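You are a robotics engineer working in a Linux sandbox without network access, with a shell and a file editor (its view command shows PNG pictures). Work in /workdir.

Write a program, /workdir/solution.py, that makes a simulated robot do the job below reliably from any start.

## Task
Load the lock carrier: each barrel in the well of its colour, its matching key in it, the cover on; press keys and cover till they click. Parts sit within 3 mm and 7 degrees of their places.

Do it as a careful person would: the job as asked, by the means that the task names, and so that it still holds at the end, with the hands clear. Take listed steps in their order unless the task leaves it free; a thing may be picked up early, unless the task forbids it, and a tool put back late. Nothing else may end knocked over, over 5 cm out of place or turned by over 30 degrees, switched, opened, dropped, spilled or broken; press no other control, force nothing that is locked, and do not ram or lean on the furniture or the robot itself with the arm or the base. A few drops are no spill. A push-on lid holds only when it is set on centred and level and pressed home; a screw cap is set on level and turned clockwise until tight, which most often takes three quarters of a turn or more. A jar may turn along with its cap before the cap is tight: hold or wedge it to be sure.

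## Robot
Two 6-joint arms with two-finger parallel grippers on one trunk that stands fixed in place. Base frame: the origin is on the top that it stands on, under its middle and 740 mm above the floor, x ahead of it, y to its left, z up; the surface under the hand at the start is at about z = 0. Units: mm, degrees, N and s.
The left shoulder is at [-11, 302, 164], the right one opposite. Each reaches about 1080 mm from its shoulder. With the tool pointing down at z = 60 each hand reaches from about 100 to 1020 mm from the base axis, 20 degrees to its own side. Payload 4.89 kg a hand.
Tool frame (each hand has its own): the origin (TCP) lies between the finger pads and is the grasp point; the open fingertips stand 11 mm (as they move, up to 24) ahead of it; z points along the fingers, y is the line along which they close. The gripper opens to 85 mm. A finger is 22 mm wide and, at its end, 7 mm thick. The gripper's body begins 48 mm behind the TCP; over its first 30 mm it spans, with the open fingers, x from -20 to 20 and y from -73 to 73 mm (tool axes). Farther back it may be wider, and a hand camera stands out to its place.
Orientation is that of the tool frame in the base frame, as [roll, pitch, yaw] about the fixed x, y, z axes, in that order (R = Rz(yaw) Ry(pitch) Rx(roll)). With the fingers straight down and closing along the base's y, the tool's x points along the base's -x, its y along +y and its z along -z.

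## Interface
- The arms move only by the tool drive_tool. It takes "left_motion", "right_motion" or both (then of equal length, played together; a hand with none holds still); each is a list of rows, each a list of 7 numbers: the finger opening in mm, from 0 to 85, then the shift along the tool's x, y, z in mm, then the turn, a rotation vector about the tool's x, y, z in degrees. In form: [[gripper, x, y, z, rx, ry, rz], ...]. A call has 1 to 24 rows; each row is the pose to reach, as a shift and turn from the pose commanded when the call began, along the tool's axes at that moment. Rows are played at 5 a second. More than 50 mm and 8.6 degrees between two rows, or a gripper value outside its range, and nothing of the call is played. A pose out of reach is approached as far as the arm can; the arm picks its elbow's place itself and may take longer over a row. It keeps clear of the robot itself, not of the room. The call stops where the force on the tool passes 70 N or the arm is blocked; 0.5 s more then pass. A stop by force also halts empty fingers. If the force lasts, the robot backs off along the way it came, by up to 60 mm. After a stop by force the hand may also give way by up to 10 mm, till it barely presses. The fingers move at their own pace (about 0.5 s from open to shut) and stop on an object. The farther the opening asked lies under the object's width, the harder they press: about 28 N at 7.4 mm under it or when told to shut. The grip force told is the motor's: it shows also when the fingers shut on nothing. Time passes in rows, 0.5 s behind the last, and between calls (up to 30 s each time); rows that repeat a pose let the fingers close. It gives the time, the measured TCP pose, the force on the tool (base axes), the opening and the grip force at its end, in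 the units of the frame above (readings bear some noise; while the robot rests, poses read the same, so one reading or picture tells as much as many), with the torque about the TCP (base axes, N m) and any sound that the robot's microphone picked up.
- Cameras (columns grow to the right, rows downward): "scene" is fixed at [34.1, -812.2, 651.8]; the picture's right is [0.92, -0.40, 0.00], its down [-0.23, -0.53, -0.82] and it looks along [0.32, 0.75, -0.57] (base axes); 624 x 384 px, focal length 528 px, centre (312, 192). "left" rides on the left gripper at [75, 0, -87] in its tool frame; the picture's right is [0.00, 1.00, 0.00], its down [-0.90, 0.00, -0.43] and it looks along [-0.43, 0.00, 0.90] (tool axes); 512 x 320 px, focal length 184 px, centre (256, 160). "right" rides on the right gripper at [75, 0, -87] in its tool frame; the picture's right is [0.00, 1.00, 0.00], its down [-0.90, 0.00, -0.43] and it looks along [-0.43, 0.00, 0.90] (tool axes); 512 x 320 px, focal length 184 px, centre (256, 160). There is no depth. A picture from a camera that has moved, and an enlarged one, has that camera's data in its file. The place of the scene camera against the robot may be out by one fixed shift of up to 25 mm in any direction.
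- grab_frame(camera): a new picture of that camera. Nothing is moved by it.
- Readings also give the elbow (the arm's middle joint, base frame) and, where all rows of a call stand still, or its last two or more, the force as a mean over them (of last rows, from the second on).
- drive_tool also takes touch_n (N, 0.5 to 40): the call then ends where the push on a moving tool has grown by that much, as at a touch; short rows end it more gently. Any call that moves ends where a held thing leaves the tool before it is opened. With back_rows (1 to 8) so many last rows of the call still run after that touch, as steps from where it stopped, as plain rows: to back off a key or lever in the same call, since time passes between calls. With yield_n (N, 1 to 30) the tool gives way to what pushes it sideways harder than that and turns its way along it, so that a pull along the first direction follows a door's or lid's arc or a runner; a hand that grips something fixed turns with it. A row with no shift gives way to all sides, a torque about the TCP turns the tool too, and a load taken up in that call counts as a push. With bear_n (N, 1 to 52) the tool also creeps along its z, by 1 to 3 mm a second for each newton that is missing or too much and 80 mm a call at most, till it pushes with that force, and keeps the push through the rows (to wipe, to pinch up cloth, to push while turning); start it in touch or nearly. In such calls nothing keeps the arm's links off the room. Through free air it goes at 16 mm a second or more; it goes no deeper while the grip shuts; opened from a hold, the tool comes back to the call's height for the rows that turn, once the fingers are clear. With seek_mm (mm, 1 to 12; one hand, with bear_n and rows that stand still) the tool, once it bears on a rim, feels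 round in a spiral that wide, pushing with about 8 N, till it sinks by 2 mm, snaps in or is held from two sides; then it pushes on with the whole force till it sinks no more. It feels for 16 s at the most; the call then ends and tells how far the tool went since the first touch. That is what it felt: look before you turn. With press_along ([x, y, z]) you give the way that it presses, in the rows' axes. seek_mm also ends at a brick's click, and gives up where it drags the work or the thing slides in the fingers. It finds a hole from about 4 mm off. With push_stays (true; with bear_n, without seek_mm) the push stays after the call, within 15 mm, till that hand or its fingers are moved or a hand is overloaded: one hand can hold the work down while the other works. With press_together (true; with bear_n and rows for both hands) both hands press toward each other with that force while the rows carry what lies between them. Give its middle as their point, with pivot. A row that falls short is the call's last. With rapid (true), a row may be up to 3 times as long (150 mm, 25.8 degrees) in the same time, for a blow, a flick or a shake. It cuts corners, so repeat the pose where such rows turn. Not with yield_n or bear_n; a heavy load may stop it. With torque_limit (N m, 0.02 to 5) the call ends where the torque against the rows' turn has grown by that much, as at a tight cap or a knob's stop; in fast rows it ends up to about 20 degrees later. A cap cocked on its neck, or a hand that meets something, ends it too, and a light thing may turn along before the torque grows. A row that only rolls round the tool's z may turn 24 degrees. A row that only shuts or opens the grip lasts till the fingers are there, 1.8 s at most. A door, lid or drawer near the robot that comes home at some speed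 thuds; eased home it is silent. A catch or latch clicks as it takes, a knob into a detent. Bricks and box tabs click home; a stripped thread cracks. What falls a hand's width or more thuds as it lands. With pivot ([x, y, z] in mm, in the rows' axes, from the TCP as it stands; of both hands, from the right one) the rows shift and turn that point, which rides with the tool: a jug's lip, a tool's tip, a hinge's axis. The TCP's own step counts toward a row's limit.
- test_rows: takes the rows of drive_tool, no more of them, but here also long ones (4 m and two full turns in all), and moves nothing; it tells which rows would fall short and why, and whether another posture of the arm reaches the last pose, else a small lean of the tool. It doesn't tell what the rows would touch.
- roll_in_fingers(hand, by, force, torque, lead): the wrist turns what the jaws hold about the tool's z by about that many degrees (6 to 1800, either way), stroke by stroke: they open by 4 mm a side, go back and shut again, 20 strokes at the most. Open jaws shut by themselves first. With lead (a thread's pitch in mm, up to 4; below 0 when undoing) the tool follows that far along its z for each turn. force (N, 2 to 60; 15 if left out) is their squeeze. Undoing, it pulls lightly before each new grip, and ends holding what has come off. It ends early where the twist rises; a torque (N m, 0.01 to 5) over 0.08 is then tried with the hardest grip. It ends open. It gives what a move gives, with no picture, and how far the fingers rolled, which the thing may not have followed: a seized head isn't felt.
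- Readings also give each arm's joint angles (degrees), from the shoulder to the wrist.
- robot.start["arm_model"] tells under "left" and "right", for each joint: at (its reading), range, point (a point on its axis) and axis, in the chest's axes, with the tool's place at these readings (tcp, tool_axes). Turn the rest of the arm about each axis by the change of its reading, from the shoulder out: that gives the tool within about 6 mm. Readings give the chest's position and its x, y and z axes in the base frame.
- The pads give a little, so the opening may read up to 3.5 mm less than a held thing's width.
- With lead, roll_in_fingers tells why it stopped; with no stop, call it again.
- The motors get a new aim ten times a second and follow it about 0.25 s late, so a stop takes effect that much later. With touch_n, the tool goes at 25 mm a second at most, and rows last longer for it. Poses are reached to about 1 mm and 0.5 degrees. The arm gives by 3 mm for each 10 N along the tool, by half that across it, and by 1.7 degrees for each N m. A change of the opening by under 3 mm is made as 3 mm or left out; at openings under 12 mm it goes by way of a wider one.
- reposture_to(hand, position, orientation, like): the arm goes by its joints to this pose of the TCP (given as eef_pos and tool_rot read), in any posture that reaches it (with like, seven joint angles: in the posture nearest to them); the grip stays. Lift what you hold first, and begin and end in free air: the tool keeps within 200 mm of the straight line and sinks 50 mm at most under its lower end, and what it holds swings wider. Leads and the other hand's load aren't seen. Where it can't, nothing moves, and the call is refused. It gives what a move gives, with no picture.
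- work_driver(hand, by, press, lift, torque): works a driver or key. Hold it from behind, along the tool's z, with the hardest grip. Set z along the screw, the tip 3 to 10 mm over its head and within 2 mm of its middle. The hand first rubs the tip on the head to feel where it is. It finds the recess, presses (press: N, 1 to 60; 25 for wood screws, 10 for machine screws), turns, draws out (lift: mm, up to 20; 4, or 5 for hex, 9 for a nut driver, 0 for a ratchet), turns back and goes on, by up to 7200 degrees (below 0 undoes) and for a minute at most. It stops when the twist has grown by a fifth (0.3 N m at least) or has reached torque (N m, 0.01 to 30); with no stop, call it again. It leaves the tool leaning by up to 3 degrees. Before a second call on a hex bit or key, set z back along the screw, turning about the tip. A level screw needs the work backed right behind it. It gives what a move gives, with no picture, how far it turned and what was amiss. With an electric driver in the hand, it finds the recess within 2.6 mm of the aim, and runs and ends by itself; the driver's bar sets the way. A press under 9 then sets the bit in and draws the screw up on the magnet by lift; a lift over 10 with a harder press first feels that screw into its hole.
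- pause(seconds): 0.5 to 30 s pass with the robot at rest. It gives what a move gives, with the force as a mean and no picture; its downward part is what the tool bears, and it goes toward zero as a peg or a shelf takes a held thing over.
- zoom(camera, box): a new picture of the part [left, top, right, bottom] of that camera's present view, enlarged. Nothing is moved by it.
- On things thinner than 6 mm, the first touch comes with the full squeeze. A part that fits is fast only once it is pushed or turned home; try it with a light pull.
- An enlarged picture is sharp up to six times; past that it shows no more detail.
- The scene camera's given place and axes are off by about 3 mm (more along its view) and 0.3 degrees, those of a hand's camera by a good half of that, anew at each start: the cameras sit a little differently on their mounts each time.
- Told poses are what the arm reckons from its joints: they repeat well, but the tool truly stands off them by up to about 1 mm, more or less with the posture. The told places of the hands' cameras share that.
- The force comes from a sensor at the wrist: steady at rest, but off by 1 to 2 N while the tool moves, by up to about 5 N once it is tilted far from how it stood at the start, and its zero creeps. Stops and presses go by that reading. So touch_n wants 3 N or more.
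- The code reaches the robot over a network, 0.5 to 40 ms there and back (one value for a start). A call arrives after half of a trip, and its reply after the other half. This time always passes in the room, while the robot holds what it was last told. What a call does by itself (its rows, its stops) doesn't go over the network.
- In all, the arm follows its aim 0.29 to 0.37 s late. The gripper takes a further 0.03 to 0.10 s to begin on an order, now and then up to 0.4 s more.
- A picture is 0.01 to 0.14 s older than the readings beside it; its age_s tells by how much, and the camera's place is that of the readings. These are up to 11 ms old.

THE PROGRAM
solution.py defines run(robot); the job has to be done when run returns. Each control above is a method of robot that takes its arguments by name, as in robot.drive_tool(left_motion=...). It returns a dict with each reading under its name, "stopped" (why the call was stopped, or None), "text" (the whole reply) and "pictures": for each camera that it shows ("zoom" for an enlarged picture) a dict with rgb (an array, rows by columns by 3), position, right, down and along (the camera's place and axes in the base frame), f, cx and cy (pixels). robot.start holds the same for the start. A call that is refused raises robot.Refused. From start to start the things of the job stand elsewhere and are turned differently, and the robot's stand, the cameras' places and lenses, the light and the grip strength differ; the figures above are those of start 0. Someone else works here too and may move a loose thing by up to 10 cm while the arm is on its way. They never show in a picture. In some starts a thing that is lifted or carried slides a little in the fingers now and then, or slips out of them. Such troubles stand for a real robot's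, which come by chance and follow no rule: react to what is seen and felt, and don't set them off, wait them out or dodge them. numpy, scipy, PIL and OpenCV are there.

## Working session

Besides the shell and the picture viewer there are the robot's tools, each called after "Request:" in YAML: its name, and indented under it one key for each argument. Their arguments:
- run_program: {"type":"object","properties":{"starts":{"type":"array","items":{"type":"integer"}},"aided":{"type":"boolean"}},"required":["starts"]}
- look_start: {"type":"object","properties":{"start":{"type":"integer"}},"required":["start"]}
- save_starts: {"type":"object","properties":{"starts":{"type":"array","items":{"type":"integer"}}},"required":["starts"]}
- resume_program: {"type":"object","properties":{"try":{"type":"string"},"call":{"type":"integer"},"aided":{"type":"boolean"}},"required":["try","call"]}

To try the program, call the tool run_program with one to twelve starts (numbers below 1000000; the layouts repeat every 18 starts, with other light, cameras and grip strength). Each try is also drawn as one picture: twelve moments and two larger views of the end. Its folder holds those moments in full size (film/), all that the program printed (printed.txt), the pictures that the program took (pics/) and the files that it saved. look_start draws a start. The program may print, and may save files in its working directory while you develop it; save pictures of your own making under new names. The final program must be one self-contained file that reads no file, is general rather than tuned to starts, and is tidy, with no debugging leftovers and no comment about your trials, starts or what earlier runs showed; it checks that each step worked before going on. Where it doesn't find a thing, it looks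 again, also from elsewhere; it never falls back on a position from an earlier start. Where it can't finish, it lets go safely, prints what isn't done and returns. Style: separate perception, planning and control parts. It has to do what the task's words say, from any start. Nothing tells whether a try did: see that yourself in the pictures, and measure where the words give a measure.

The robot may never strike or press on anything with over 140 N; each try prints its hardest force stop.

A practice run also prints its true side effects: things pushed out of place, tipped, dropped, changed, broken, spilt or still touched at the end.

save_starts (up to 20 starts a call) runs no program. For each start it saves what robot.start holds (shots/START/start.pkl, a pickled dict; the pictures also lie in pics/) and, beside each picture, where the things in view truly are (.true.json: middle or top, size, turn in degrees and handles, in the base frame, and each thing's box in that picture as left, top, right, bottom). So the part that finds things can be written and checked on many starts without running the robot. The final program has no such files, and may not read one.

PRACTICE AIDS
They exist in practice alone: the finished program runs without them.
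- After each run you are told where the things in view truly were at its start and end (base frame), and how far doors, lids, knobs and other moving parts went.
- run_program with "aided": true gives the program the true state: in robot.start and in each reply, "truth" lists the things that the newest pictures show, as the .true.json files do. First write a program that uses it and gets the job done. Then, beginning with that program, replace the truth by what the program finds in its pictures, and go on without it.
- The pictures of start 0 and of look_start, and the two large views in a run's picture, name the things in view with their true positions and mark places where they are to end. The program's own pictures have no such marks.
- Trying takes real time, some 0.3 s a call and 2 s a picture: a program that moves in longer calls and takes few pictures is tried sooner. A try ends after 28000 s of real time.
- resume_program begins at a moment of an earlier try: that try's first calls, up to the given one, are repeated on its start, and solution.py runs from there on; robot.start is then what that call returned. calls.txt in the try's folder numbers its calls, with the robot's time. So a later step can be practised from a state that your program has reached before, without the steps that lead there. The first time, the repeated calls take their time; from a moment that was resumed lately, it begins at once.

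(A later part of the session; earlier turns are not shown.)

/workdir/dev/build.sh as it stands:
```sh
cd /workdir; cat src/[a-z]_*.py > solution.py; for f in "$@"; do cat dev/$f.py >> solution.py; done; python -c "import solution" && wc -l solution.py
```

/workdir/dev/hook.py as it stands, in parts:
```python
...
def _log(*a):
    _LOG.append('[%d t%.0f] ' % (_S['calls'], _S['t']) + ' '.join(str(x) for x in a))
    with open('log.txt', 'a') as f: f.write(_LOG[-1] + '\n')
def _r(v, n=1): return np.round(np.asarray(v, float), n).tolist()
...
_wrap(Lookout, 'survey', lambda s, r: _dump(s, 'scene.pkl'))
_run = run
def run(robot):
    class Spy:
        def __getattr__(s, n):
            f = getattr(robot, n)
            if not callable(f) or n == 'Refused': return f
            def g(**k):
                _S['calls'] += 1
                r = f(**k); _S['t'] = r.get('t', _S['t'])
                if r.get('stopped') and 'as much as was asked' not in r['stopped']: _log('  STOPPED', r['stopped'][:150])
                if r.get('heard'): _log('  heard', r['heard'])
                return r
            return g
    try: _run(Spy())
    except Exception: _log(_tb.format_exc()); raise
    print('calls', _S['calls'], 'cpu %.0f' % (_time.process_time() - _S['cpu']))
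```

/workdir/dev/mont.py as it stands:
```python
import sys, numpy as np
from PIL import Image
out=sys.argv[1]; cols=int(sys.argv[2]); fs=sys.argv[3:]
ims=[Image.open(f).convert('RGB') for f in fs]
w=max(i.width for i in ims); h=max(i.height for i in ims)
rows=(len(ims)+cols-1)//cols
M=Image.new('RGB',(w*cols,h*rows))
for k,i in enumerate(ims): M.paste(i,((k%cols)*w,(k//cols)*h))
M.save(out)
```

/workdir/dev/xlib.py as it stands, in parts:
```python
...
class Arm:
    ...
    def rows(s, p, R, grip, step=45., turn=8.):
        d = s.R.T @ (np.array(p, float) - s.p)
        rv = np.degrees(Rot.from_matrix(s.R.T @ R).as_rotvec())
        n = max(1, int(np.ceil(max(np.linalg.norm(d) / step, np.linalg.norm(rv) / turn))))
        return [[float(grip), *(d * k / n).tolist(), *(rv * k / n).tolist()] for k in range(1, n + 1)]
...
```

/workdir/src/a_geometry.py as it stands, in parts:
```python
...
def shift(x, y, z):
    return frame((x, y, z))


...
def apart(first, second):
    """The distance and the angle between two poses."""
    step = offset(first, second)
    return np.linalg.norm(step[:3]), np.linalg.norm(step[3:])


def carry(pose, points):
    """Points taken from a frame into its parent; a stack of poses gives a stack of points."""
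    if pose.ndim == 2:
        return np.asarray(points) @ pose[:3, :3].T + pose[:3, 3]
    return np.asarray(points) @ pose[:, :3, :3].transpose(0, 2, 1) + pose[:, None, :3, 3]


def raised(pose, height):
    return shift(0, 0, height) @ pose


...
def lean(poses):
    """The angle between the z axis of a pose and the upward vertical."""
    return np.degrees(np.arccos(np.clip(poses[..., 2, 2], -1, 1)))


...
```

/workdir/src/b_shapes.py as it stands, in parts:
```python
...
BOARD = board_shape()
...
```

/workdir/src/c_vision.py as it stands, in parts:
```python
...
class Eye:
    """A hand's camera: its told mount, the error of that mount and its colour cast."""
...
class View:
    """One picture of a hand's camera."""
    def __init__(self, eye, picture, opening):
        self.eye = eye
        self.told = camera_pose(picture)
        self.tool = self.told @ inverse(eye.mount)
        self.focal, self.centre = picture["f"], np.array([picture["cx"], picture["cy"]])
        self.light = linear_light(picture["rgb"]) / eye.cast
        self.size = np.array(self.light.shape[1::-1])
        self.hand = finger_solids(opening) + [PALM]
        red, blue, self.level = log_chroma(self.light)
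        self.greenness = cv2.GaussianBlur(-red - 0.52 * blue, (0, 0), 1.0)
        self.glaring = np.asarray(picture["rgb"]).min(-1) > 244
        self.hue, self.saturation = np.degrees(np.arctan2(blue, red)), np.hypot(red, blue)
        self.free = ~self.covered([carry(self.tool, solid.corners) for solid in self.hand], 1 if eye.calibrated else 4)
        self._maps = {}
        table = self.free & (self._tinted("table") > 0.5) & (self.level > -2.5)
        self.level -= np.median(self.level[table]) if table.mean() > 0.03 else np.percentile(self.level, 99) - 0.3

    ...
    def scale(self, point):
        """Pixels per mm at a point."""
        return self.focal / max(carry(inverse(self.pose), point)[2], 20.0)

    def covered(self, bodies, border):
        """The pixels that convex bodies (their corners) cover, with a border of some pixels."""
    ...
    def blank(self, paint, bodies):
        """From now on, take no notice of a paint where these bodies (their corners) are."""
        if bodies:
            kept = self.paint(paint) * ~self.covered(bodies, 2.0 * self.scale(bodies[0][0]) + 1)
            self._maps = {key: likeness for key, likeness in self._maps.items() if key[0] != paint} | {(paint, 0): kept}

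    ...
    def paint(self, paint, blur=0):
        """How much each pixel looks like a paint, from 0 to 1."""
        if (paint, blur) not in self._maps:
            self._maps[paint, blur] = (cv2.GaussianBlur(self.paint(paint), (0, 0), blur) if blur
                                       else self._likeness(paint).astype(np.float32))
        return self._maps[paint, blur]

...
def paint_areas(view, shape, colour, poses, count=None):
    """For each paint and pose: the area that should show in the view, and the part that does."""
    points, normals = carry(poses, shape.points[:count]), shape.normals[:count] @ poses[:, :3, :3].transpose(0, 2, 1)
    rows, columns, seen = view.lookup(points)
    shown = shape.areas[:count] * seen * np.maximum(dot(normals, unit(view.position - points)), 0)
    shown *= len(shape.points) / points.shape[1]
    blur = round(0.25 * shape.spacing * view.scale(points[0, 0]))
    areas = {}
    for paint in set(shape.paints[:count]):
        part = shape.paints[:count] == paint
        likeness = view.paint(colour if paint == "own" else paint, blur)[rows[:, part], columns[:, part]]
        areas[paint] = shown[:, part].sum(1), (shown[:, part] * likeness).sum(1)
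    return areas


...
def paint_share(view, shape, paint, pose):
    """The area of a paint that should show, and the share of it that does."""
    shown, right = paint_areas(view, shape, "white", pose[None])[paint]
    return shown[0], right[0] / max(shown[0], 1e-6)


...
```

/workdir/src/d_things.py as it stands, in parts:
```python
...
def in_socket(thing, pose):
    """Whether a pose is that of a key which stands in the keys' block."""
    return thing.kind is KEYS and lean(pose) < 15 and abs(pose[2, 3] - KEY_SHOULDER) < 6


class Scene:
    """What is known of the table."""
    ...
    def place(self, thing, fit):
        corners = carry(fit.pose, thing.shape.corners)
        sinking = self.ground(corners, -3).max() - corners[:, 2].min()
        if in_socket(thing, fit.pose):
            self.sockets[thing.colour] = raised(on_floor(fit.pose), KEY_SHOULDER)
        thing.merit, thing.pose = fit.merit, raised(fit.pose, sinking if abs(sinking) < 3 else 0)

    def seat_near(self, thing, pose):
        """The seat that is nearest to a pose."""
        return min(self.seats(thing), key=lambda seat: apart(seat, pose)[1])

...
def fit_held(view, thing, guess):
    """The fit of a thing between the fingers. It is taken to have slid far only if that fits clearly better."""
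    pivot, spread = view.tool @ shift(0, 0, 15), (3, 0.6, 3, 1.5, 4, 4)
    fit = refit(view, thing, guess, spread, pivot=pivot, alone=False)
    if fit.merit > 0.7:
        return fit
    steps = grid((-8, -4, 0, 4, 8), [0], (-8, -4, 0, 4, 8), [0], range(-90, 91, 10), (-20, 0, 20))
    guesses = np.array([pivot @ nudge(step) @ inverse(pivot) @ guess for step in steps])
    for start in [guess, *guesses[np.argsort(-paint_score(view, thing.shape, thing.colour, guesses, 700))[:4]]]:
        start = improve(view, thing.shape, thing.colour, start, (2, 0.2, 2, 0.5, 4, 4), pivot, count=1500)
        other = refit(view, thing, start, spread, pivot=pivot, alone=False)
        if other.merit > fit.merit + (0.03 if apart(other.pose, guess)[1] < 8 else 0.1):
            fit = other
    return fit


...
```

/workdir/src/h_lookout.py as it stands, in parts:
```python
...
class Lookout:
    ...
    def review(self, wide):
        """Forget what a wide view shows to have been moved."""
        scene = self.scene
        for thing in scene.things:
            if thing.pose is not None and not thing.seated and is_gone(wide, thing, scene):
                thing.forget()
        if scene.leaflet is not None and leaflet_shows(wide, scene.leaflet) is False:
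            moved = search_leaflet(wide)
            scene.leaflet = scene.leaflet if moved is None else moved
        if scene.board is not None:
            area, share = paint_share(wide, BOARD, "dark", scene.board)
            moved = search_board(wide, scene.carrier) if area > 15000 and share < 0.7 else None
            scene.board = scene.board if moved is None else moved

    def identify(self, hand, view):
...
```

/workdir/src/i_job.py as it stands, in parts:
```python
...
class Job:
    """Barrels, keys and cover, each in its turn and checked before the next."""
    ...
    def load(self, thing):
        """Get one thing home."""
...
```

```bash
cd /workdir; python - <<'E'
import glob,json,os
for d in ('runs/015_start2','runs/015_start0'):
    fs=sorted(glob.glob(d+'/pics/*.png'))
    print(d,len(fs),fs[0],fs[-1]); print(json.load(open(fs[5][:-4]+'.json')))
E
grep -n "zoom\|grab" runs/015_start2/calls.txt | awk -F: '{print NR": "$2}' | sed -n '100,135p' | tr '\n' ';'; ls runs/015_start2/pics/*.png | xargs -n1 basename | sed -n '100,135p' | tr '\n' ' '
```

```text
runs/015_start2 547 runs/015_start2/pics/000_left.png runs/015_start2/pics/999_zoom.png
{'position': [242.4, -121.9, 269.1], 'right': [0.9846, 0.1746, 0.0025], 'down': [0.1678, -0.9492, 0.2664], 'along': [0.0489, -0.2618, -0.9639], 'f': 183.5, 'cx': 256.0, 'cy': 160.0, 'age_s': 0.038}
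runs/015_start0 78 runs/015_start0/pics/000_left.png runs/015_start0/pics/159_zoom.png
{'position': [269.8, -49.5, 268.6], 'right': [0.9847, 0.1745, 0.001], 'down': [0.1677, -0.9482, 0.27], 'along': [0.048, -0.2658, -0.9628], 'f': 183.5, 'cx': 256.0, 'cy': 160.0, 'age_s': 0.042}
100: 230 340.5 s grab_frame;101: 231 340.6 s zoom;102: 239 353.9 s zoom;103: 240 354.0 s zoom;104: 242 355.1 s zoom;105: 243 355.2 s zoom;106: 250 369.4 s zoom;107: 253 372.0 s grab_frame;108: 254 372.1 s zoom;109: 257 374.8 s grab_frame;110: 258 374.9 s zoom;111: 259 374.9 s zoom;112: 262 379.1 s grab_frame;113: 263 379.7 s zoom;114: 264 379.8 s zoom;115: 268 388.2 s grab_frame;116: 269 388.3 s zoom;117: 270 388.4 s zoom;118: 271 388.4 s zoom;119: 274 392.6 s grab_frame;120: 275 392.7 s zoom;121: 276 392.8 s zoom;122: 277 393.6 s zoom;123: 278 393.7 s zoom;124: 281 396.9 s grab_frame;125: 282 397.5 s zoom;126: 283 397.6 s zoom;127: 284 397.6 s zoom;128: 287 401.2 s grab_frame;129: 288 401.7 s zoom;130: 289 401.8 s zoom;131: 290 402.6 s zoom;132: 293 406.4 s grab_frame;133: 294 406.9 s zoom;134: 295 407.0 s zoom;135: 296 407.1 s zoom;210_zoom.png 211_zoom.png 212_zoom.png 222_zoom.png 223_zoom.png 225_zoom.png 226_zoom.png 233_zoom.png 236_left.png 237_zoom.png 238_zoom.png 239_zoom.png 249_zoom.png 250_zoom.png 252_zoom.png 253_zoom.png 261_zoom.png 265_left.png 266_zoom.png 275_zoom.png 276_zoom.png 278_zoom.png 279_zoom.png 286_zoom.png 289_left.png 290_zoom.png 294_left.png 295_zoom.png 296_zoom.png 299_left.png 300_zoom.png 301_zoom.png 305_left.png 306_zoom.png 307_zoom.png 308_zoom.png 
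```

```bash
cd /workdir; python dev/mont.py /tmp/m.png 3 runs/015_start2/pics/{266,275,276,286}_zoom.png runs/015_start0/pics/{102,128}_zoom.png
```

```text
(no output)
```

View /tmp/m.png

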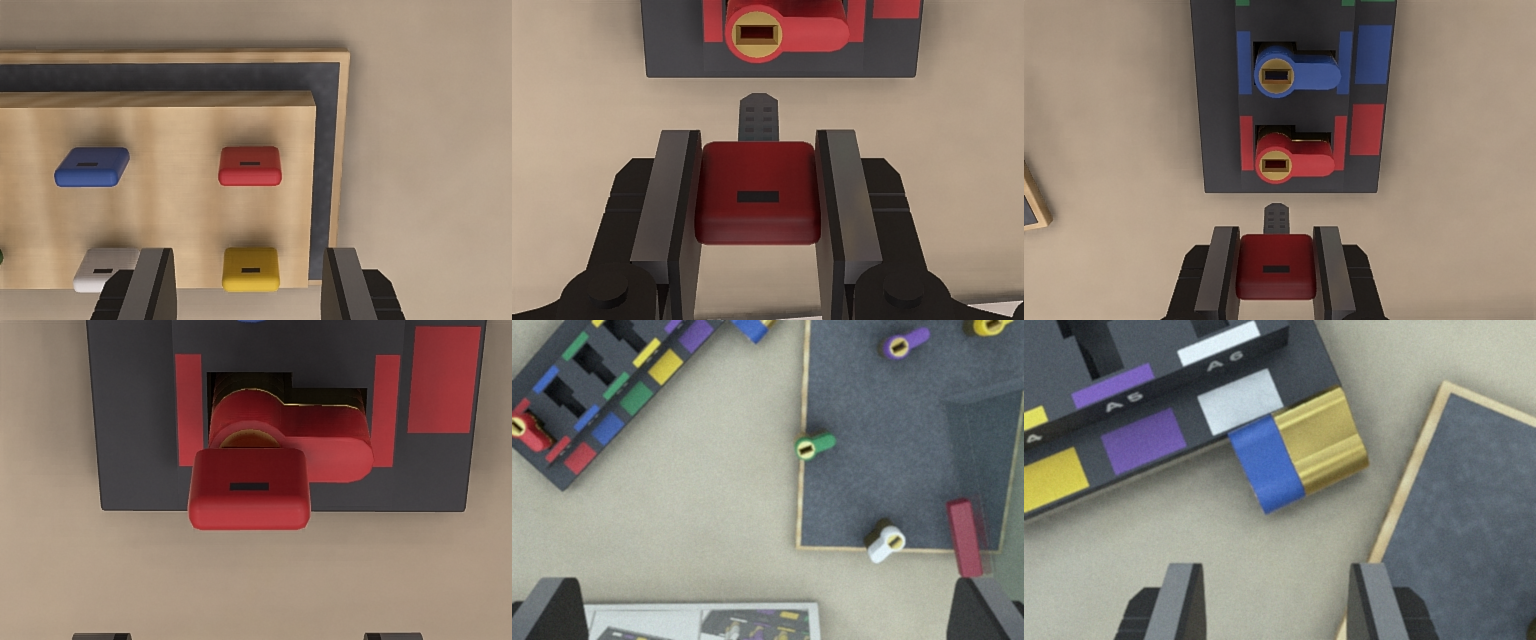

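```bash
cd /workdir; python - <<'E'
def sub(p,a,b):
    s=open(p).read(); assert s.count(a)==1,(p,a,s.count(a)); open(p,'w').write(s.replace(a,b))
p='src/c_vision.py'
sub(p,"        self._maps = {}\n        table","        self._maps, self.ignored = {}, {}\n        table")
sub(p,'''            kept = self.paint(paint) * ~self.covered(bodies, 2.0 * self.scale(bodies[0][0]) + 1)
''','''            self.ignored[paint] = self.covered(bodies, 2.0 * self.scale(bodies[0][0]) + 1)
            kept = self.paint(paint) * ~self.ignored[paint]
''')
sub(p,'''        part = shape.paints[:count] == paint
        likeness = view.paint(colour if paint == "own" else paint, blur)[rows[:, part], columns[:, part]]
        areas[paint] = shown[:, part].sum(1), (shown[:, part] * likeness).sum(1)
''','''        part, name = shape.paints[:count] == paint, colour if paint == "own" else paint
        pixels = rows[:, part], columns[:, part]
        heeded = shown[:, part] * ~view.ignored[name][pixels] if name in view.ignored else shown[:, part]
        areas[paint] = heeded.sum(1), (heeded * view.paint(name, blur)[pixels]).sum(1)
''')
p='src/d_things.py'
sub(p,'''        thing.merit, thing.pose = fit.merit, raised(fit.pose, sinking if abs(sinking) < 3 else 0)
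''','''        loose = not in_socket(thing, fit.pose) and apart(self.seat_near(thing, fit.pose), fit.pose)[0] > 12
        thing.merit, thing.pose = fit.merit, raised(fit.pose, sinking if loose and abs(sinking) < 3 else 0)
''')
sub(p,"pivot, spread = view.tool @ shift(0, 0, 15), (3, 0.6, 3, 1.5, 4, 4)","pivot, spread = view.tool @ shift(0, 0, 15), (0.05, 0.6, 3, 1.5, 4, 4)")
p='src/h_lookout.py'
sub(p,'''            scene.board = scene.board if moved is None else moved
''','''            if moved is not None and paint_share(wide, BOARD, "dark", moved)[1] > share + 0.12:
                scene.board = moved
''')
p='dev/hook.py'
sub(p,"_run = run\n",'''_REC = []
_vi = View.__init__
def _vinit(s, eye, picture, opening):
    _vi(s, eye, picture, opening)
    s.rec = dict(n=_S.get('pics', 0) - 1, meta={k: v for k, v in picture.items() if k != 'rgb'}, opening=opening, eye=dict(eye.__dict__), truth=_S['truth'], call=_S['calls'])
View.__init__ = _vinit
def _state(sc): return dict(carrier=sc.carrier, wells=sc.wells, board=sc.board, leaflet=sc.leaflet, sockets=dict(sc.sockets), poses=[t.pose for t in sc.things], seated=[t.seated for t in sc.things], merits=[t.merit for t in sc.things])
_ji = Job.__init__
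def _jinit(s, robot): _ji(s, robot); _S['scene'] = s.scene
Job.__init__ = _jinit
def _true(view, thing):
    name = {'barrel': '%s lock barrel', 'key': '%s door key', 'cover': 'clear carrier cover%.0s'}[thing.kind.name] % thing.colour
    tr = view.rec['truth']; tr = tr if isinstance(tr, list) else list(tr.values()) if tr else []
    return next((t for t in tr if isinstance(t, dict) and t.get('name') == name), None)
def _record(name):
    f = globals()[name]
    def g(view, thing, *a, **k):
        if _S.get('depth'): return f(view, thing, *a, **k)
        _S['depth'] = 1
        try: r = f(view, thing, *a, **k)
        finally: _S['depth'] = 0
        t = _true(view, thing)
        _REC.append(dict(what=name, view=view.rec, thing=_S['scene'].things.index(thing), arg=a[0], fit=tuple(r), state=_state(_S['scene']), true=t))
        if t and r.pose is not None and r.merit > 0.25: _log('     ', name, 'error', _r(carry(r.pose, thing.shape.middle) - t['centre']), 'lean %.0f/%s' % (lean(r.pose), t.get('tilt')))
        return r
    globals()[name] = g
for _n in ('fit_held', 'recognise', 'refit'): _record(_n)
_run = run
''')
sub(p,"                if r.get('stopped') and","                _S['pics'] = _S.get('pics', 0) + len(r.get('pictures') or {})\n                if r.get('truth'): _S['truth'] = r['truth']\n                if r.get('stopped') and")
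sub(p,"    print('calls'","    finally: _pickle.dump(_REC, open('rec.pkl', 'wb'))\n    print('calls'")
E
cat >> dev/off.py <<'E'
import pickle
def recs(run):
    R=pickle.load(open(run+'/rec.pkl','rb')); fs=sorted((f for f in glob.glob(run+'/pics/*.png') if not os.path.basename(f).startswith('000_')),key=lambda f:int(os.path.basename(f).split('_')[0]))
    for r in R: r['file']=fs[r['view']['n']] if r['view']['n']<len(fs) else None
    return R
def review_of(r):
    v=r['view']; e=Eye.__new__(Eye); e.__dict__.update(v['eye'])
    view=View(e,dict(v['meta'],rgb=np.asarray(Image.open(r['file']).convert('RGB'))),v['opening'])
    S=Scene(); d=r['state']
    for k in ('carrier','wells','board','leaflet','sockets'): setattr(S,k,d[k])
    for t,p,s,m in zip(S.things,d['poses'],d['seated'],d['merits']): t.pose,t.seated,t.merit=p,s,m
    return view,S,S.things[r['thing']]
E
sh dev/build.sh hook
```

```text
2009 solution.py
```

Request:
run_program:
  starts: [3,10]
  aided: true

```text
start 3: the program ran to its end; ended at 898 s after 696 calls; force stops 0; side effects: none; picture: runs/016_start3/film.png
truly, at the start (base frame, mm): lock carrier middle [233.0, -111.0, 17.0], turned -81.0 degrees; red lock barrel middle [406.0, -3.0, 21.0], turned 11.0 degrees; blue lock barrel middle [377.0, 134.0, 30.0], turned 109.0 degrees; green lock barrel middle [412.0, 66.0, 30.0], turned -56.0 degrees; purple lock barrel middle [309.0, 115.0, 30.0], turned 142.0 degrees; white lock barrel middle [333.0, 3.0, 21.0], turned -48.0 degrees; red door key middle [339.0, -305.0, 32.0], turned -79.0 degrees; blue door key middle [284.0, -316.0, 32.0], turned -79.0 degrees; green door key middle [237.0, -370.0, 32.0], turned -79.0 degrees; yellow door key middle [347.0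, -349.0, 32.0], turned -79.0 degrees; purple door key middle [229.0, -327.0, 32.0], turned -79.0 degrees; white door key middle [292.0, -359.0, 32.0], turned -79.0 degrees; clear carrier cover middle [193.0, 215.0, 37.0], turned -14.0 degrees; lock carrier leaflet middle [591.0, -87.0, 133.0], turned -87.0 degrees; comb binder lever middle [820.0, -630.0, 382.0], turned to -0.0 degrees (shut 0.0, open 72.0); barrel board middle [296.0, 139.0, 5.0], turned -90.0 degrees
truly, at the end (base frame, mm): lock carrier middle [233.0, -110.0, 17.0], turned -81.0 degrees; red lock barrel middle [218.0, -21.0, 37.0], turned -81.0 degrees; blue lock barrel middle [224.0, -56.0, 37.0], turned -80.0 degrees; green lock barrel middle [229.0, -92.0, 37.0], turned -81.0 degrees; yellow lock barrel middle [236.0, -127.0, 37.0], turned -80.0 degrees; purple lock barrel middle [241.0, -164.0, 37.0], turned -81.0 degrees; white lock barrel middle [247.0, -199.0, 37.0], turned -80.0 degrees; red door key middle [226.0, -20.0, 59.0], turned -85.0 degrees; blue door key middle [232.0, -55.0, 59.0], turned -83.0 degrees; green door key middle [237.0, -91.0, 60.0], turned -81.0 degrees; yellow door key middle [244.0, -126.0, 59.0], turned -82.0 degrees; purple door key middle [249.0, -162.0, 59.0], turned -80.0 degrees; white door key middle [255.0, -198.0, 59.0], turned -78.0 degrees; clear carrier cover middle [233.0, -110.0, 63.0], turned 99.0 degrees; key board middle [288.0, -338.0, 15.0], turned -79.0 degrees; comb binder lever middle [820.0, -630.0, 382.0], turned to -0.0 degrees (shut 0.0, open 72.0)
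truly, parts that move: comb binder lever turns from 0 (shut) to 72 (open) degrees: -0 at the start, -0 to -0 on the way, -0 at the end; seal press lever turns from 0 (shut) to 72 (open) degrees: -0 at the start, -0 to -0 on the way, -0 at the end
red key: it or its place has moved
green key: it or its place has moved
green key: it is no longer where it was
green key: no hand can take it where it is
green key: no hand can take it where it is
green key: no hand can take it where it is
The carrier is loaded.
calls 696 cpu 155

start 10: the program ran to its end; ended at 1004 s after 890 calls; force stops 0; side effects: none; picture: runs/016_start10/film.png
truly, at the start (base frame, mm): lock carrier middle [281.0, -145.0, 17.0], turned -159.0 degrees; red lock barrel middle [355.0, 80.0, 30.0], turned -94.0 degrees; blue lock barrel middle [404.0, -16.0, 21.0], turned 60.0 degrees; green lock barrel middle [256.0, 68.0, 30.0], turned 175.0 degrees; yellow lock barrel middle [426.0, 106.0, 30.0], turned 144.0 degrees; purple lock barrel middle [381.0, 160.0, 30.0], turned -43.0 degrees; white lock barrel middle [193.0, 106.0, 30.0], turned -55.0 degrees; red door key middle [308.0, -297.0, 32.0], turned -84.0 degrees; blue door key middle [253.0, -303.0, 32.0], turned -84.0 degrees; green door key middle [202.0, -353.0, 32.0], turned -84.0 degrees; yellow door key middle [313.0, -341.0, 32.0], turned -84.0 degrees; purple door key middle [197.0, -309.0, 32.0], turned -84.0 degrees; white door key middle [257.0, -347.0, 32.0], turned -84.0 degrees; clear carrier cover middle [277.0, 208.0, 56.0], turned 20.0 degrees; lock carrier leaflet middle [588.0, -63.0, 133.0], turned -90.0 degrees; barrel board middle [297.0, 153.0, 5.0], turned -70.0 degrees
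truly, at the end (base frame, mm): lock carrier middle [281.0, -145.0, 17.0], turned -159.0 degrees; red lock barrel middle [365.0, -112.0, 37.0], turned -159.0 degrees; blue lock barrel middle [332.0, -125.0, 37.0], turned -160.0 degrees; green lock barrel middle [299.0, -138.0, 37.0], turned -159.0 degrees; yellow lock barrel middle [264.0, -151.0, 37.0], turned -159.0 degrees; purple lock barrel middle [231.0, -164.0, 37.0], turned -157.0 degrees; white lock barrel middle [197.0, -177.0, 37.0], turned -158.0 degrees; red door key middle [368.0, -119.0, 59.0], turned -160.0 degrees; blue door key middle [335.0, -132.0, 59.0], turned 21.0 degrees; green door key middle [302.0, -146.0, 59.0], turned -159.0 degrees; yellow door key middle [267.0, -159.0, 59.0], turned 22.0 degrees; purple door key middle [234.0, -171.0, 59.0], turned -159.0 degrees; white door key middle [257.0, -347.0, 32.0], turned -84.0 degrees; clear carrier cover middle [277.0, 208.0, 56.0], turned 20.0 degrees; comb binder lever middle [820.0, -630.0, 382.0], turned to -0.0 degrees (shut 0.0, open 72.0); key board middle [255.0, -325.0, 15.0], turned -84.0 degrees
truly, parts that move: comb binder lever turns from 0 (shut) to 72 (open) degrees: -0 at the start, -0 to -0 on the way, -0 at the end; seal press lever turns from 0 (shut) to 72 (open) degrees: -0 at the start, -0 to -0 on the way, -0 at the end
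purple key: no hand can take it where it is
purple key: it is nowhere to be seen
purple key: it is nowhere to be seen
purple key: it is nowhere to be seen
purple key: it is nowhere to be seen
purple key: it is nowhere to be seen
purple key: it is nowhere to be seen
purple key: it is nowhere to be seen
Giving up: the purple key could not be put in its place
Not done: purple key, white key, cover
calls 890 cpu 107
```

```bash
cd /workdir; awk '/plan red key/{f=1} f' runs/016_start3/log.txt | grep -v "weak\|visited" | cut -c1-150 | head -150
```

```text
[198 t281] plan red key left cost 3.3 w 22 home True tilt-in-thing 0 goal [226.0, -22.0, 57.0] tool lean 0 cpu 0.8
[202 t283]       recognise error [-0.8, -1.4, -1.2] lean 2/0
[202 t283]   place red key 0.57 [338.2, -306.4, 30.8] yaw -79 lean 2 seat -
[202 t283] plan red key left cost 3.9 w 22 home True tilt-in-thing 0 goal [226.0, -22.0, 57.0] tool lean 0 cpu 0.8
[204 t288]   feel False off [0.4, 0.1, 0.2] rot [-0.3, 0.0, -0.0] f [0.3, -1.8, -0.3] w 36.9 clicks 0
[205 t290]   grip 0 w 22.1 moved [0.1, 0.1, 0.3] f [0.6, -1.3, 0.4]
[210 t295]   held red key 0.67 [-0.3, 0.1, 0.2, 1.1, 1.3, -0.4]
[210 t295]       fit_held error [-0.1, -1.0, -0.5] lean 2/2
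[211 t295]   carrier [232.1, -110.7, 17.0] yaw -81 lean 0 [-1.2, 0.0, -0.0]
[211 t295]   onward left cost 0.6 w 22 home True tilt-in-thing 2 goal [226.0, -21.0, 57.0] tool lean 2
[213 t297]   held red key 0.68 [10.2, 0.8, -13.1, -0.9, -5.5, 0.7]
[213 t297]       fit_held error [1.6, -9.6, -13.6] lean 6/1
[214 t297] TROUBLE it or its place has moved
[217 t304]   feel True off [0.0, 0.1, 9.0] rot [-0.0, 0.1, -0.2] f [1.0, -0.3, 0.1] w 22.1 clicks 0
[218 t305]   grip 29 w 28.9 moved [0.0, 0.0, -0.1] f [1.2, -0.5, -0.5]
[220 t308] plan red key left cost 3.1 w 22 home True tilt-in-thing 0 goal [225.0, -21.0, 57.0] tool lean 0 cpu 0.8
[224 t310]       recognise error [-1.0, -0.5, -0.6] lean 91/90
[224 t310]   place red key 0.65 [339.0, -318.5, 32.4] yaw 101 lean 91 seat -
[226 t310]       recognise error [-1.0, -0.2, -0.2] lean 92/90
[226 t310]   place red key 0.66 [339.0, -318.2, 32.8] yaw 102 lean 92 seat -
[226 t310] plan red key left cost 10.5 w 22 home False tilt-in-thing 105 goal [419.0, -148.0, 3.0] tool lean 15 cpu 6.0
[228 t322]   feel False off [0.3, 0.2, -0.1] rot [-0.2, -0.1, 0.1] f [1.5, -0.8, -1.2] w 35.6 clicks 0
[229 t323]   grip 0 w 22.1 moved [0.2, 0.1, 0.0] f [1.2, -0.6, -1.4]
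[234 t328]   held red key 0.36 [1.8, -0.0, 0.6, 0.8, -1.4, -0.1]
[234 t328]       fit_held error [-0.7, -1.4, 0.1] lean 89/88
[234 t328]   onward left cost 0.2 w 22 home False tilt-in-thing 104 goal [419.0, -148.0, 3.0] tool lean 14
[236 t330]   held red key 0.41 [-1.6, -0.3, -0.5, -0.0, 0.7, -0.5]
[236 t330]       fit_held error [-1.4, 0.0, 0.7] lean 90/89
[238 t335]   feel True off [0.3, -0.1, 3.4] rot [-0.1, -0.0, 0.0] f [1.3, -0.3, 0.1] w 22.1 clicks 0
[239 t336]   grip 29 w 28.9 moved [0.0, 0.0, 0.0] f [1.1, -0.6, -0.3]
[241 t339] plan red key right cost 18.0 w 22 home True tilt-in-thing 45 goal [225.0, -21.0, 57.0] tool lean 45 cpu 0.2
[253 t354]   calibrate 3 [-0.43, -0.62, 2.28, -0.03, 0.05, 0.01] 0.15
[253 t354]   carrier [232.6, -111.4, 17.0] yaw -81 lean 0 [0.6, 0.8, 0.2]
[260 t361]       recognise error [0.3, -0.5, -1.3] lean 90/90
[260 t361]   place red key 0.72 [421.3, -151.5, 2.7] yaw -1 lean 90 seat -
[260 t361] plan red key right cost 15.8 w 22 home True tilt-in-thing 45 goal [226.0, -21.0, 57.0] tool lean 45 cpu 0.2
[262 t366]   feel False off [-0.1, -0.2, -0.2] rot [-0.2, 0.1, 0.2] f [1.1, -2.4, 0.6] w 36.4 clicks 0
[263 t368]   grip 0 w 22.1 moved [0.1, -0.1, 0.1] f [1.2, -2.4, 1.2]
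[269 t378]   held red key 0.75 [-0.2, 0.5, -1.1, 0.6, 2.4, 1.6]
[269 t378]       fit_held error [-0.2, 0.0, -0.1] lean 3/1
[270 t378]   onward right cost 10.2 w 22 home True tilt-in-thing 47 goal [226.0, -21.0, 57.0] tool lean 47
[275 t388]   held red key 0.73 [0.3, 0.6, 0.3, 0.4, -1.0, 0.9]
[275 t388]       fit_held error [-0.2, -0.5, 0.1] lean 1/2
[276 t388]   onward right cost 8.3 w 22 home True tilt-in-thing 46 goal [226.0, -21.0, 57.0] tool lean 46
[278 t389]   held red key 0.74 [3.7, 0.6, -0.8, -0.1, 6.0, 1.5]
[278 t389]       fit_held error [0.9, -4.2, -0.2] lean 6/1
[281 t391]   held red key 0.78 [-0.2, 0.7, 0.4, 0.1, -0.4, 0.2]
[281 t391]       fit_held error [-0.3, -4.6, -0.1] lean 1/7
[284 t394]   feel True off [0.1, -0.2, 15.7] rot [-0.2, 0.1, 0.1] f [0.3, 2.9, -4.0] w 22.1 clicks 0
[285 t404]   STOPPED stopped in row 6 (right hand): it sank and bears again, or is held from two sides; the commanded pose is now the measured one
[285 t404]   press 8 {'seek_mm': 3} moved [0.7, -2.6, -7.9] f [0.2, 1.8, -1.1] clicks 0
[286 t406]   press 14 {} moved [-0.1, 0.9, -0.7] f [0.4, 2.4, 14.9] clicks 0
[287 t408]   heard snap
[287 t408]   press 24 {} moved [0.2, 1.0, -6.5] f [0.8, 2.9, 20.2] clicks 1
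[288 t410]   grip 29 w 28.9 moved [0.0, 0.2, 0.1] f [0.5, 2.3, -2.0]
[291 t413]       refit error [0.2, 1.9, 1.4] lean 8/0
[291 t413]       refit error [-0.0, 1.0, 0.9] lean 3/0
[291 t413]   place red key 0.63 [226.0, -20.0, 59.9] yaw -78 lean 3 seat [-0.6, 0.3, 0.9, 2.1, 1.7, 2.7]
[291 t413] plan blue key right cost 4.3 w 22 home True tilt-in-thing 0 goal [232.0, -56.0, 57.0] tool lean 0 cpu 0.8
[295 t417]       recognise error [-0.1, -1.8, -1.4] lean 2/0
[295 t417]   place blue key 0.66 [283.9, -317.8, 30.6] yaw 101 lean 2 seat -
[295 t417] plan blue key right cost 5.1 w 22 home True tilt-in-thing 0 goal [232.0, -56.0, 57.0] tool lean 0 cpu 0.8
[297 t422]   feel False off [-0.3, -0.0, -0.3] rot [-0.2, 0.0, 0.1] f [0.1, 0.9, 0.1] w 35.9 clicks 1
[298 t423]   grip 0 w 22.1 moved [-0.2, -0.0, -0.1] f [0.0, 0.6, 0.5]
[303 t429]   held blue key 0.77 [0.4, 0.5, 0.8, -1.0, -1.5, -0.0]
[303 t429]       fit_held error [-0.5, -1.4, -0.2] lean 2/2
[304 t429]   onward right cost 0.7 w 22 home True tilt-in-thing 2 goal [231.0, -57.0, 57.0] tool lean 2
[306 t430]   held blue key 0.73 [-0.2, -0.5, 1.0, -0.4, 0.5, 2.4]
[306 t430]       fit_held error [-0.4, -0.4, 0.4] lean 1/1
[309 t434]   feel True off [-0.3, -0.0, 8.2] rot [-0.0, 0.2, -0.1] f [-0.3, 1.5, -1.0] w 22.1 clicks 1
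[310 t436]   heard snap
[310 t436]   press 14 {} moved [0.6, 0.6, -5.4] f [-2.1, -1.0, 13.8] clicks 2
[311 t437]   grip 29 w 28.9 moved [0.0, -0.1, 0.0] f [-0.2, 1.1, 0.1]
[314 t440]       refit error [0.3, -0.9, -0.5] lean 2/0
[314 t440]       refit error [0.3, -0.9, -0.4] lean 2/0
[314 t440]   place blue key 0.81 [232.3, -56.9, 58.5] yaw 97 lean 2 seat [-0.7, -0.6, -0.5, -0.3, 1.5, -2.0]
[314 t440] plan green key right cost 11.3 w 7 home True tilt-in-thing 15 goal [237.0, -92.0, 57.0] tool lean 15 cpu 0.4
[319 t445]       recognise error [0.5, -1.0, -0.3] lean 0/0
[319 t445]   place green key 0.62 [237.5, -371.0, 31.7] yaw -79 lean 0 seat -
[319 t445] plan green key right cost 10.4 w 7 home True tilt-in-thing 15 goal [237.0, -92.0, 57.0] tool lean 15 cpu 0.4
[321 t450]   feel False off [-0.0, -0.2, 0.5] rot [-0.0, -0.0, 0.3] f [0.0, 0.4, -0.8] w 20.8 clicks 2
[322 t452]   grip 0 w 6.8 moved [-0.0, -0.1, 0.3] f [0.0, 0.6, -0.5]
[327 t457]   held green key 0.63 [1.1, 0.4, -0.4, 1.6, 0.8, -0.4]
[327 t457]       fit_held error [1.2, -0.8, -0.2] lean 2/1
[328 t457]   onward right cost 0.9 w 7 home True tilt-in-thing 17 goal [238.0, -92.0, 57.0] tool lean 17
[330 t459]   held green key 0.68 [-0.4, -23.4, -2.4, -58.1, 1.9, 1.1]
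[330 t459]       fit_held error [-20.3, -4.0, -4.3] lean 58/2
[331 t459] TROUBLE it or its place has moved
[331 t459] TROUBLE the right arm finds no way
[332 t462]   feel True off [1.0, -0.2, 94.6] rot [-0.0, -0.4, 0.0] f [0.2, 1.2, -2.2] w 6.8 clicks 2
[333 t464]   grip 14 w 14.0 moved [-1.0, -0.6, 1.1] f [0.4, 0.7, -1.3]
[335 t466] plan green key right cost 14.8 w 7 home True tilt-in-thing 45 goal [238.0, -92.0, 57.0] tool lean 45 cpu 0.4
[339 t474]   GONE white key [227.0, 9.0, 14.0]
[341 t474]       recognise error [-25.0, -2.9, -30.9] lean 0/1
[341 t474] TROUBLE it is no longer where it was
[353 t486]       recognise error [-275.6, 313.4, 0.0] lean 0/0
[369 t502]       recognise error [-188.3, 569.8, -28.5] lean 90/0
[375 t506]       recognise error [0.5, -1.4, -0.2] lean 1/0
[375 t506]   place white key 0.49 [292.5, -361.4, 31.8] yaw 101 lean 1 seat -
[424 t561]       recognise error [-7.8, -10.5, -31.0] lean 0/1
[424 t561]   place green key 0.41 [230.2, -101.5, 32.0] yaw -81 lean 0 seat -
[425 t561] plan green key None cpu 0.3
[425 t561] TROUBLE no hand can take it where it is
[430 t566]       recognise error [-4.8, -15.0, -31.0] lean 0/1
[430 t566]   place green key 0.54 [233.2, -106.0, 32.0] yaw -80 lean 0 seat -
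[431 t566] plan green key None cpu 0.3
[431 t566] TROUBLE no hand can take it where it is
[436 t569]       recognise error [-1.5, -3.8, -4.2] lean 1/1
[436 t569]   place green key 0.53 [236.5, -94.8, 58.8] yaw -80 lean 1 seat [2.4, -1.6, -0.2, -0.7, -0.5, 0.4]
[437 t569] plan green key right cost 3.0 w 22 home True tilt-in-thing 0 goal [238.0, -92.0, 57.0] tool lean 0 cpu 1.3
[441 t575]       recognise error [3.7, -15.3, -31.0] lean 0/1
[441 t575]   place green key 0.49 [241.7, -106.3, 32.0] yaw -80 lean 0 seat -
[441 t575] plan green key None cpu 0.3
[441 t575] TROUBLE no hand can take it where it is
[520 t656]       recognise error [-0.2, -2.1, -4.0] lean 1/1
[520 t656]   place green key 0.42 [237.8, -93.1, 59.0] yaw -79 lean 1 seat [0.9, -0.1, -0.0, -0.4, 1.0, 1.3]
[525 t666]   heard snap
[525 t666]   feel True off [0.3, 0.4, 11.0] rot [0.3, 0.0, 0.1] f [-0.3, 0.6, -0.2] w 0.0 clicks 3
[527 t670]   grip 40 w 40.0 moved [-0.4, -0.3, -0.0] f [-0.4, 0.5, -0.7]
[528 t670]       refit error [0.5, -2.4, -1.4] lean 2/0
[528 t670]       refit error [0.5, -2.4, -1.3] lean 3/0
[528 t670]   place green key 0.74 [237.5, -93.4, 58.7] yaw -81 lean 3 seat [1.3, -0.4, -0.3, -0.2, -2.5, -0.3]
[528 t670] plan yellow key right cost 3.7 w 22 home True tilt-in-thing 0 goal [243.0, -128.0, 57.0] tool lean 0 cpu 0.8
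[532 t673]       recognise error [0.5, -1.3, -1.4] lean 1/0
[532 t673]   place yellow key 0.75 [347.5, -350.3, 30.6] yaw -79 lean 1 seat -
[532 t673] plan yellow key right cost 4.3 w 22 home True tilt-in-thing 0 goal [243.0, -128.0, 57.0] tool lean 0 cpu 0.8
[534 t678]   feel False off [0.5, 0.1, 0.2] rot [-0.0, -0.2, -0.1] f [-0.3, 0.4, 0.1] w 35.9 clicks 3
[535 t680]   grip 0 w 22.1 moved [0.3, 0.0, -0.0] f [-0.3, 0.5, 0.2]
[540 t685]   held yellow key 0.74 [-0.4, 0.2, 1.0, 0.8, 1.5, -1.5]
[540 t685]       fit_held error [0.1, -1.0, -0.3] lean 2/2
[541 t685]   onward right cost 0.9 w 22 home True tilt-in-thing 2 goal [243.0, -128.0, 57.0] tool lean 2
[543 t686]   held yellow key 0.75 [0.4, 0.7, 1.2, 0.3, -1.5, 2.6]
[543 t686]       fit_held error [0.2, -0.6, 0.8] lean 1/0
[546 t688]   held yellow key 0.74 [0.1, 0.8, 1.1, 0.4, -0.2, -0.2]
[546 t688]       fit_held error [0.0, -0.9, 1.3] lean 0/2
[549 t691]   feel True off [0.1, 0.4, 8.9] rot [-0.2, 0.1, 0.2] f [-0.6, 0.6, -1.2] w 22.1 clicks 3
[550 t693]   heard snap
[550 t693]   press 14 {} moved [0.2, 0.5, -5.1] f [-4.0, -1.1, 15.1] clicks 4
[551 t695]   grip 29 w 28.9 moved [-0.1, -0.1, 0.1] f [-0.4, 1.1, 0.0]
[554 t698]       refit error [0.0, -2.0, -0.2] lean 3/0
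[554 t698]       refit error [0.1, -2.3, -0.6] lean 3/0
[554 t698]   place yellow key 0.86 [244.1, -128.3, 58.4] yaw -81 lean 3 seat [1.0, 0.8, -0.6, 0.1, -3.1, -0.4]
[554 t698] plan purple key right cost 7.1 w 22 home True tilt-in-thing 30 goal [249.0, -163.0, 57.0] tool lean 30 cpu 0.4
[559 t706]       recognise error [0.0, -2.0, -0.0] lean 0/0
[559 t706]   place purple key 0.35 [229.0, -329.0, 32.0] yaw 112 lean 0 seat -
[559 t706] plan purple key right cost 9.1 w 22 home True tilt-in-thing 45 goal [249.0, -163.0, 57.0] tool lean 45 cpu 0.4
[563 t709]       recognise error [0.0, -1.4, -1.4] lean 2/0
[563 t709]   place purple key 0.69 [229.0, -328.4, 30.6] yaw 101 lean 2 seat -
[563 t709] plan purple key right cost 6.7 w 22 home True tilt-in-thing 30 goal [249.0, -163.0, 57.0] tool lean 30 cpu 0.3
[567 t711]       recognise error [0.4, -2.2, -1.5] lean 2/0
```

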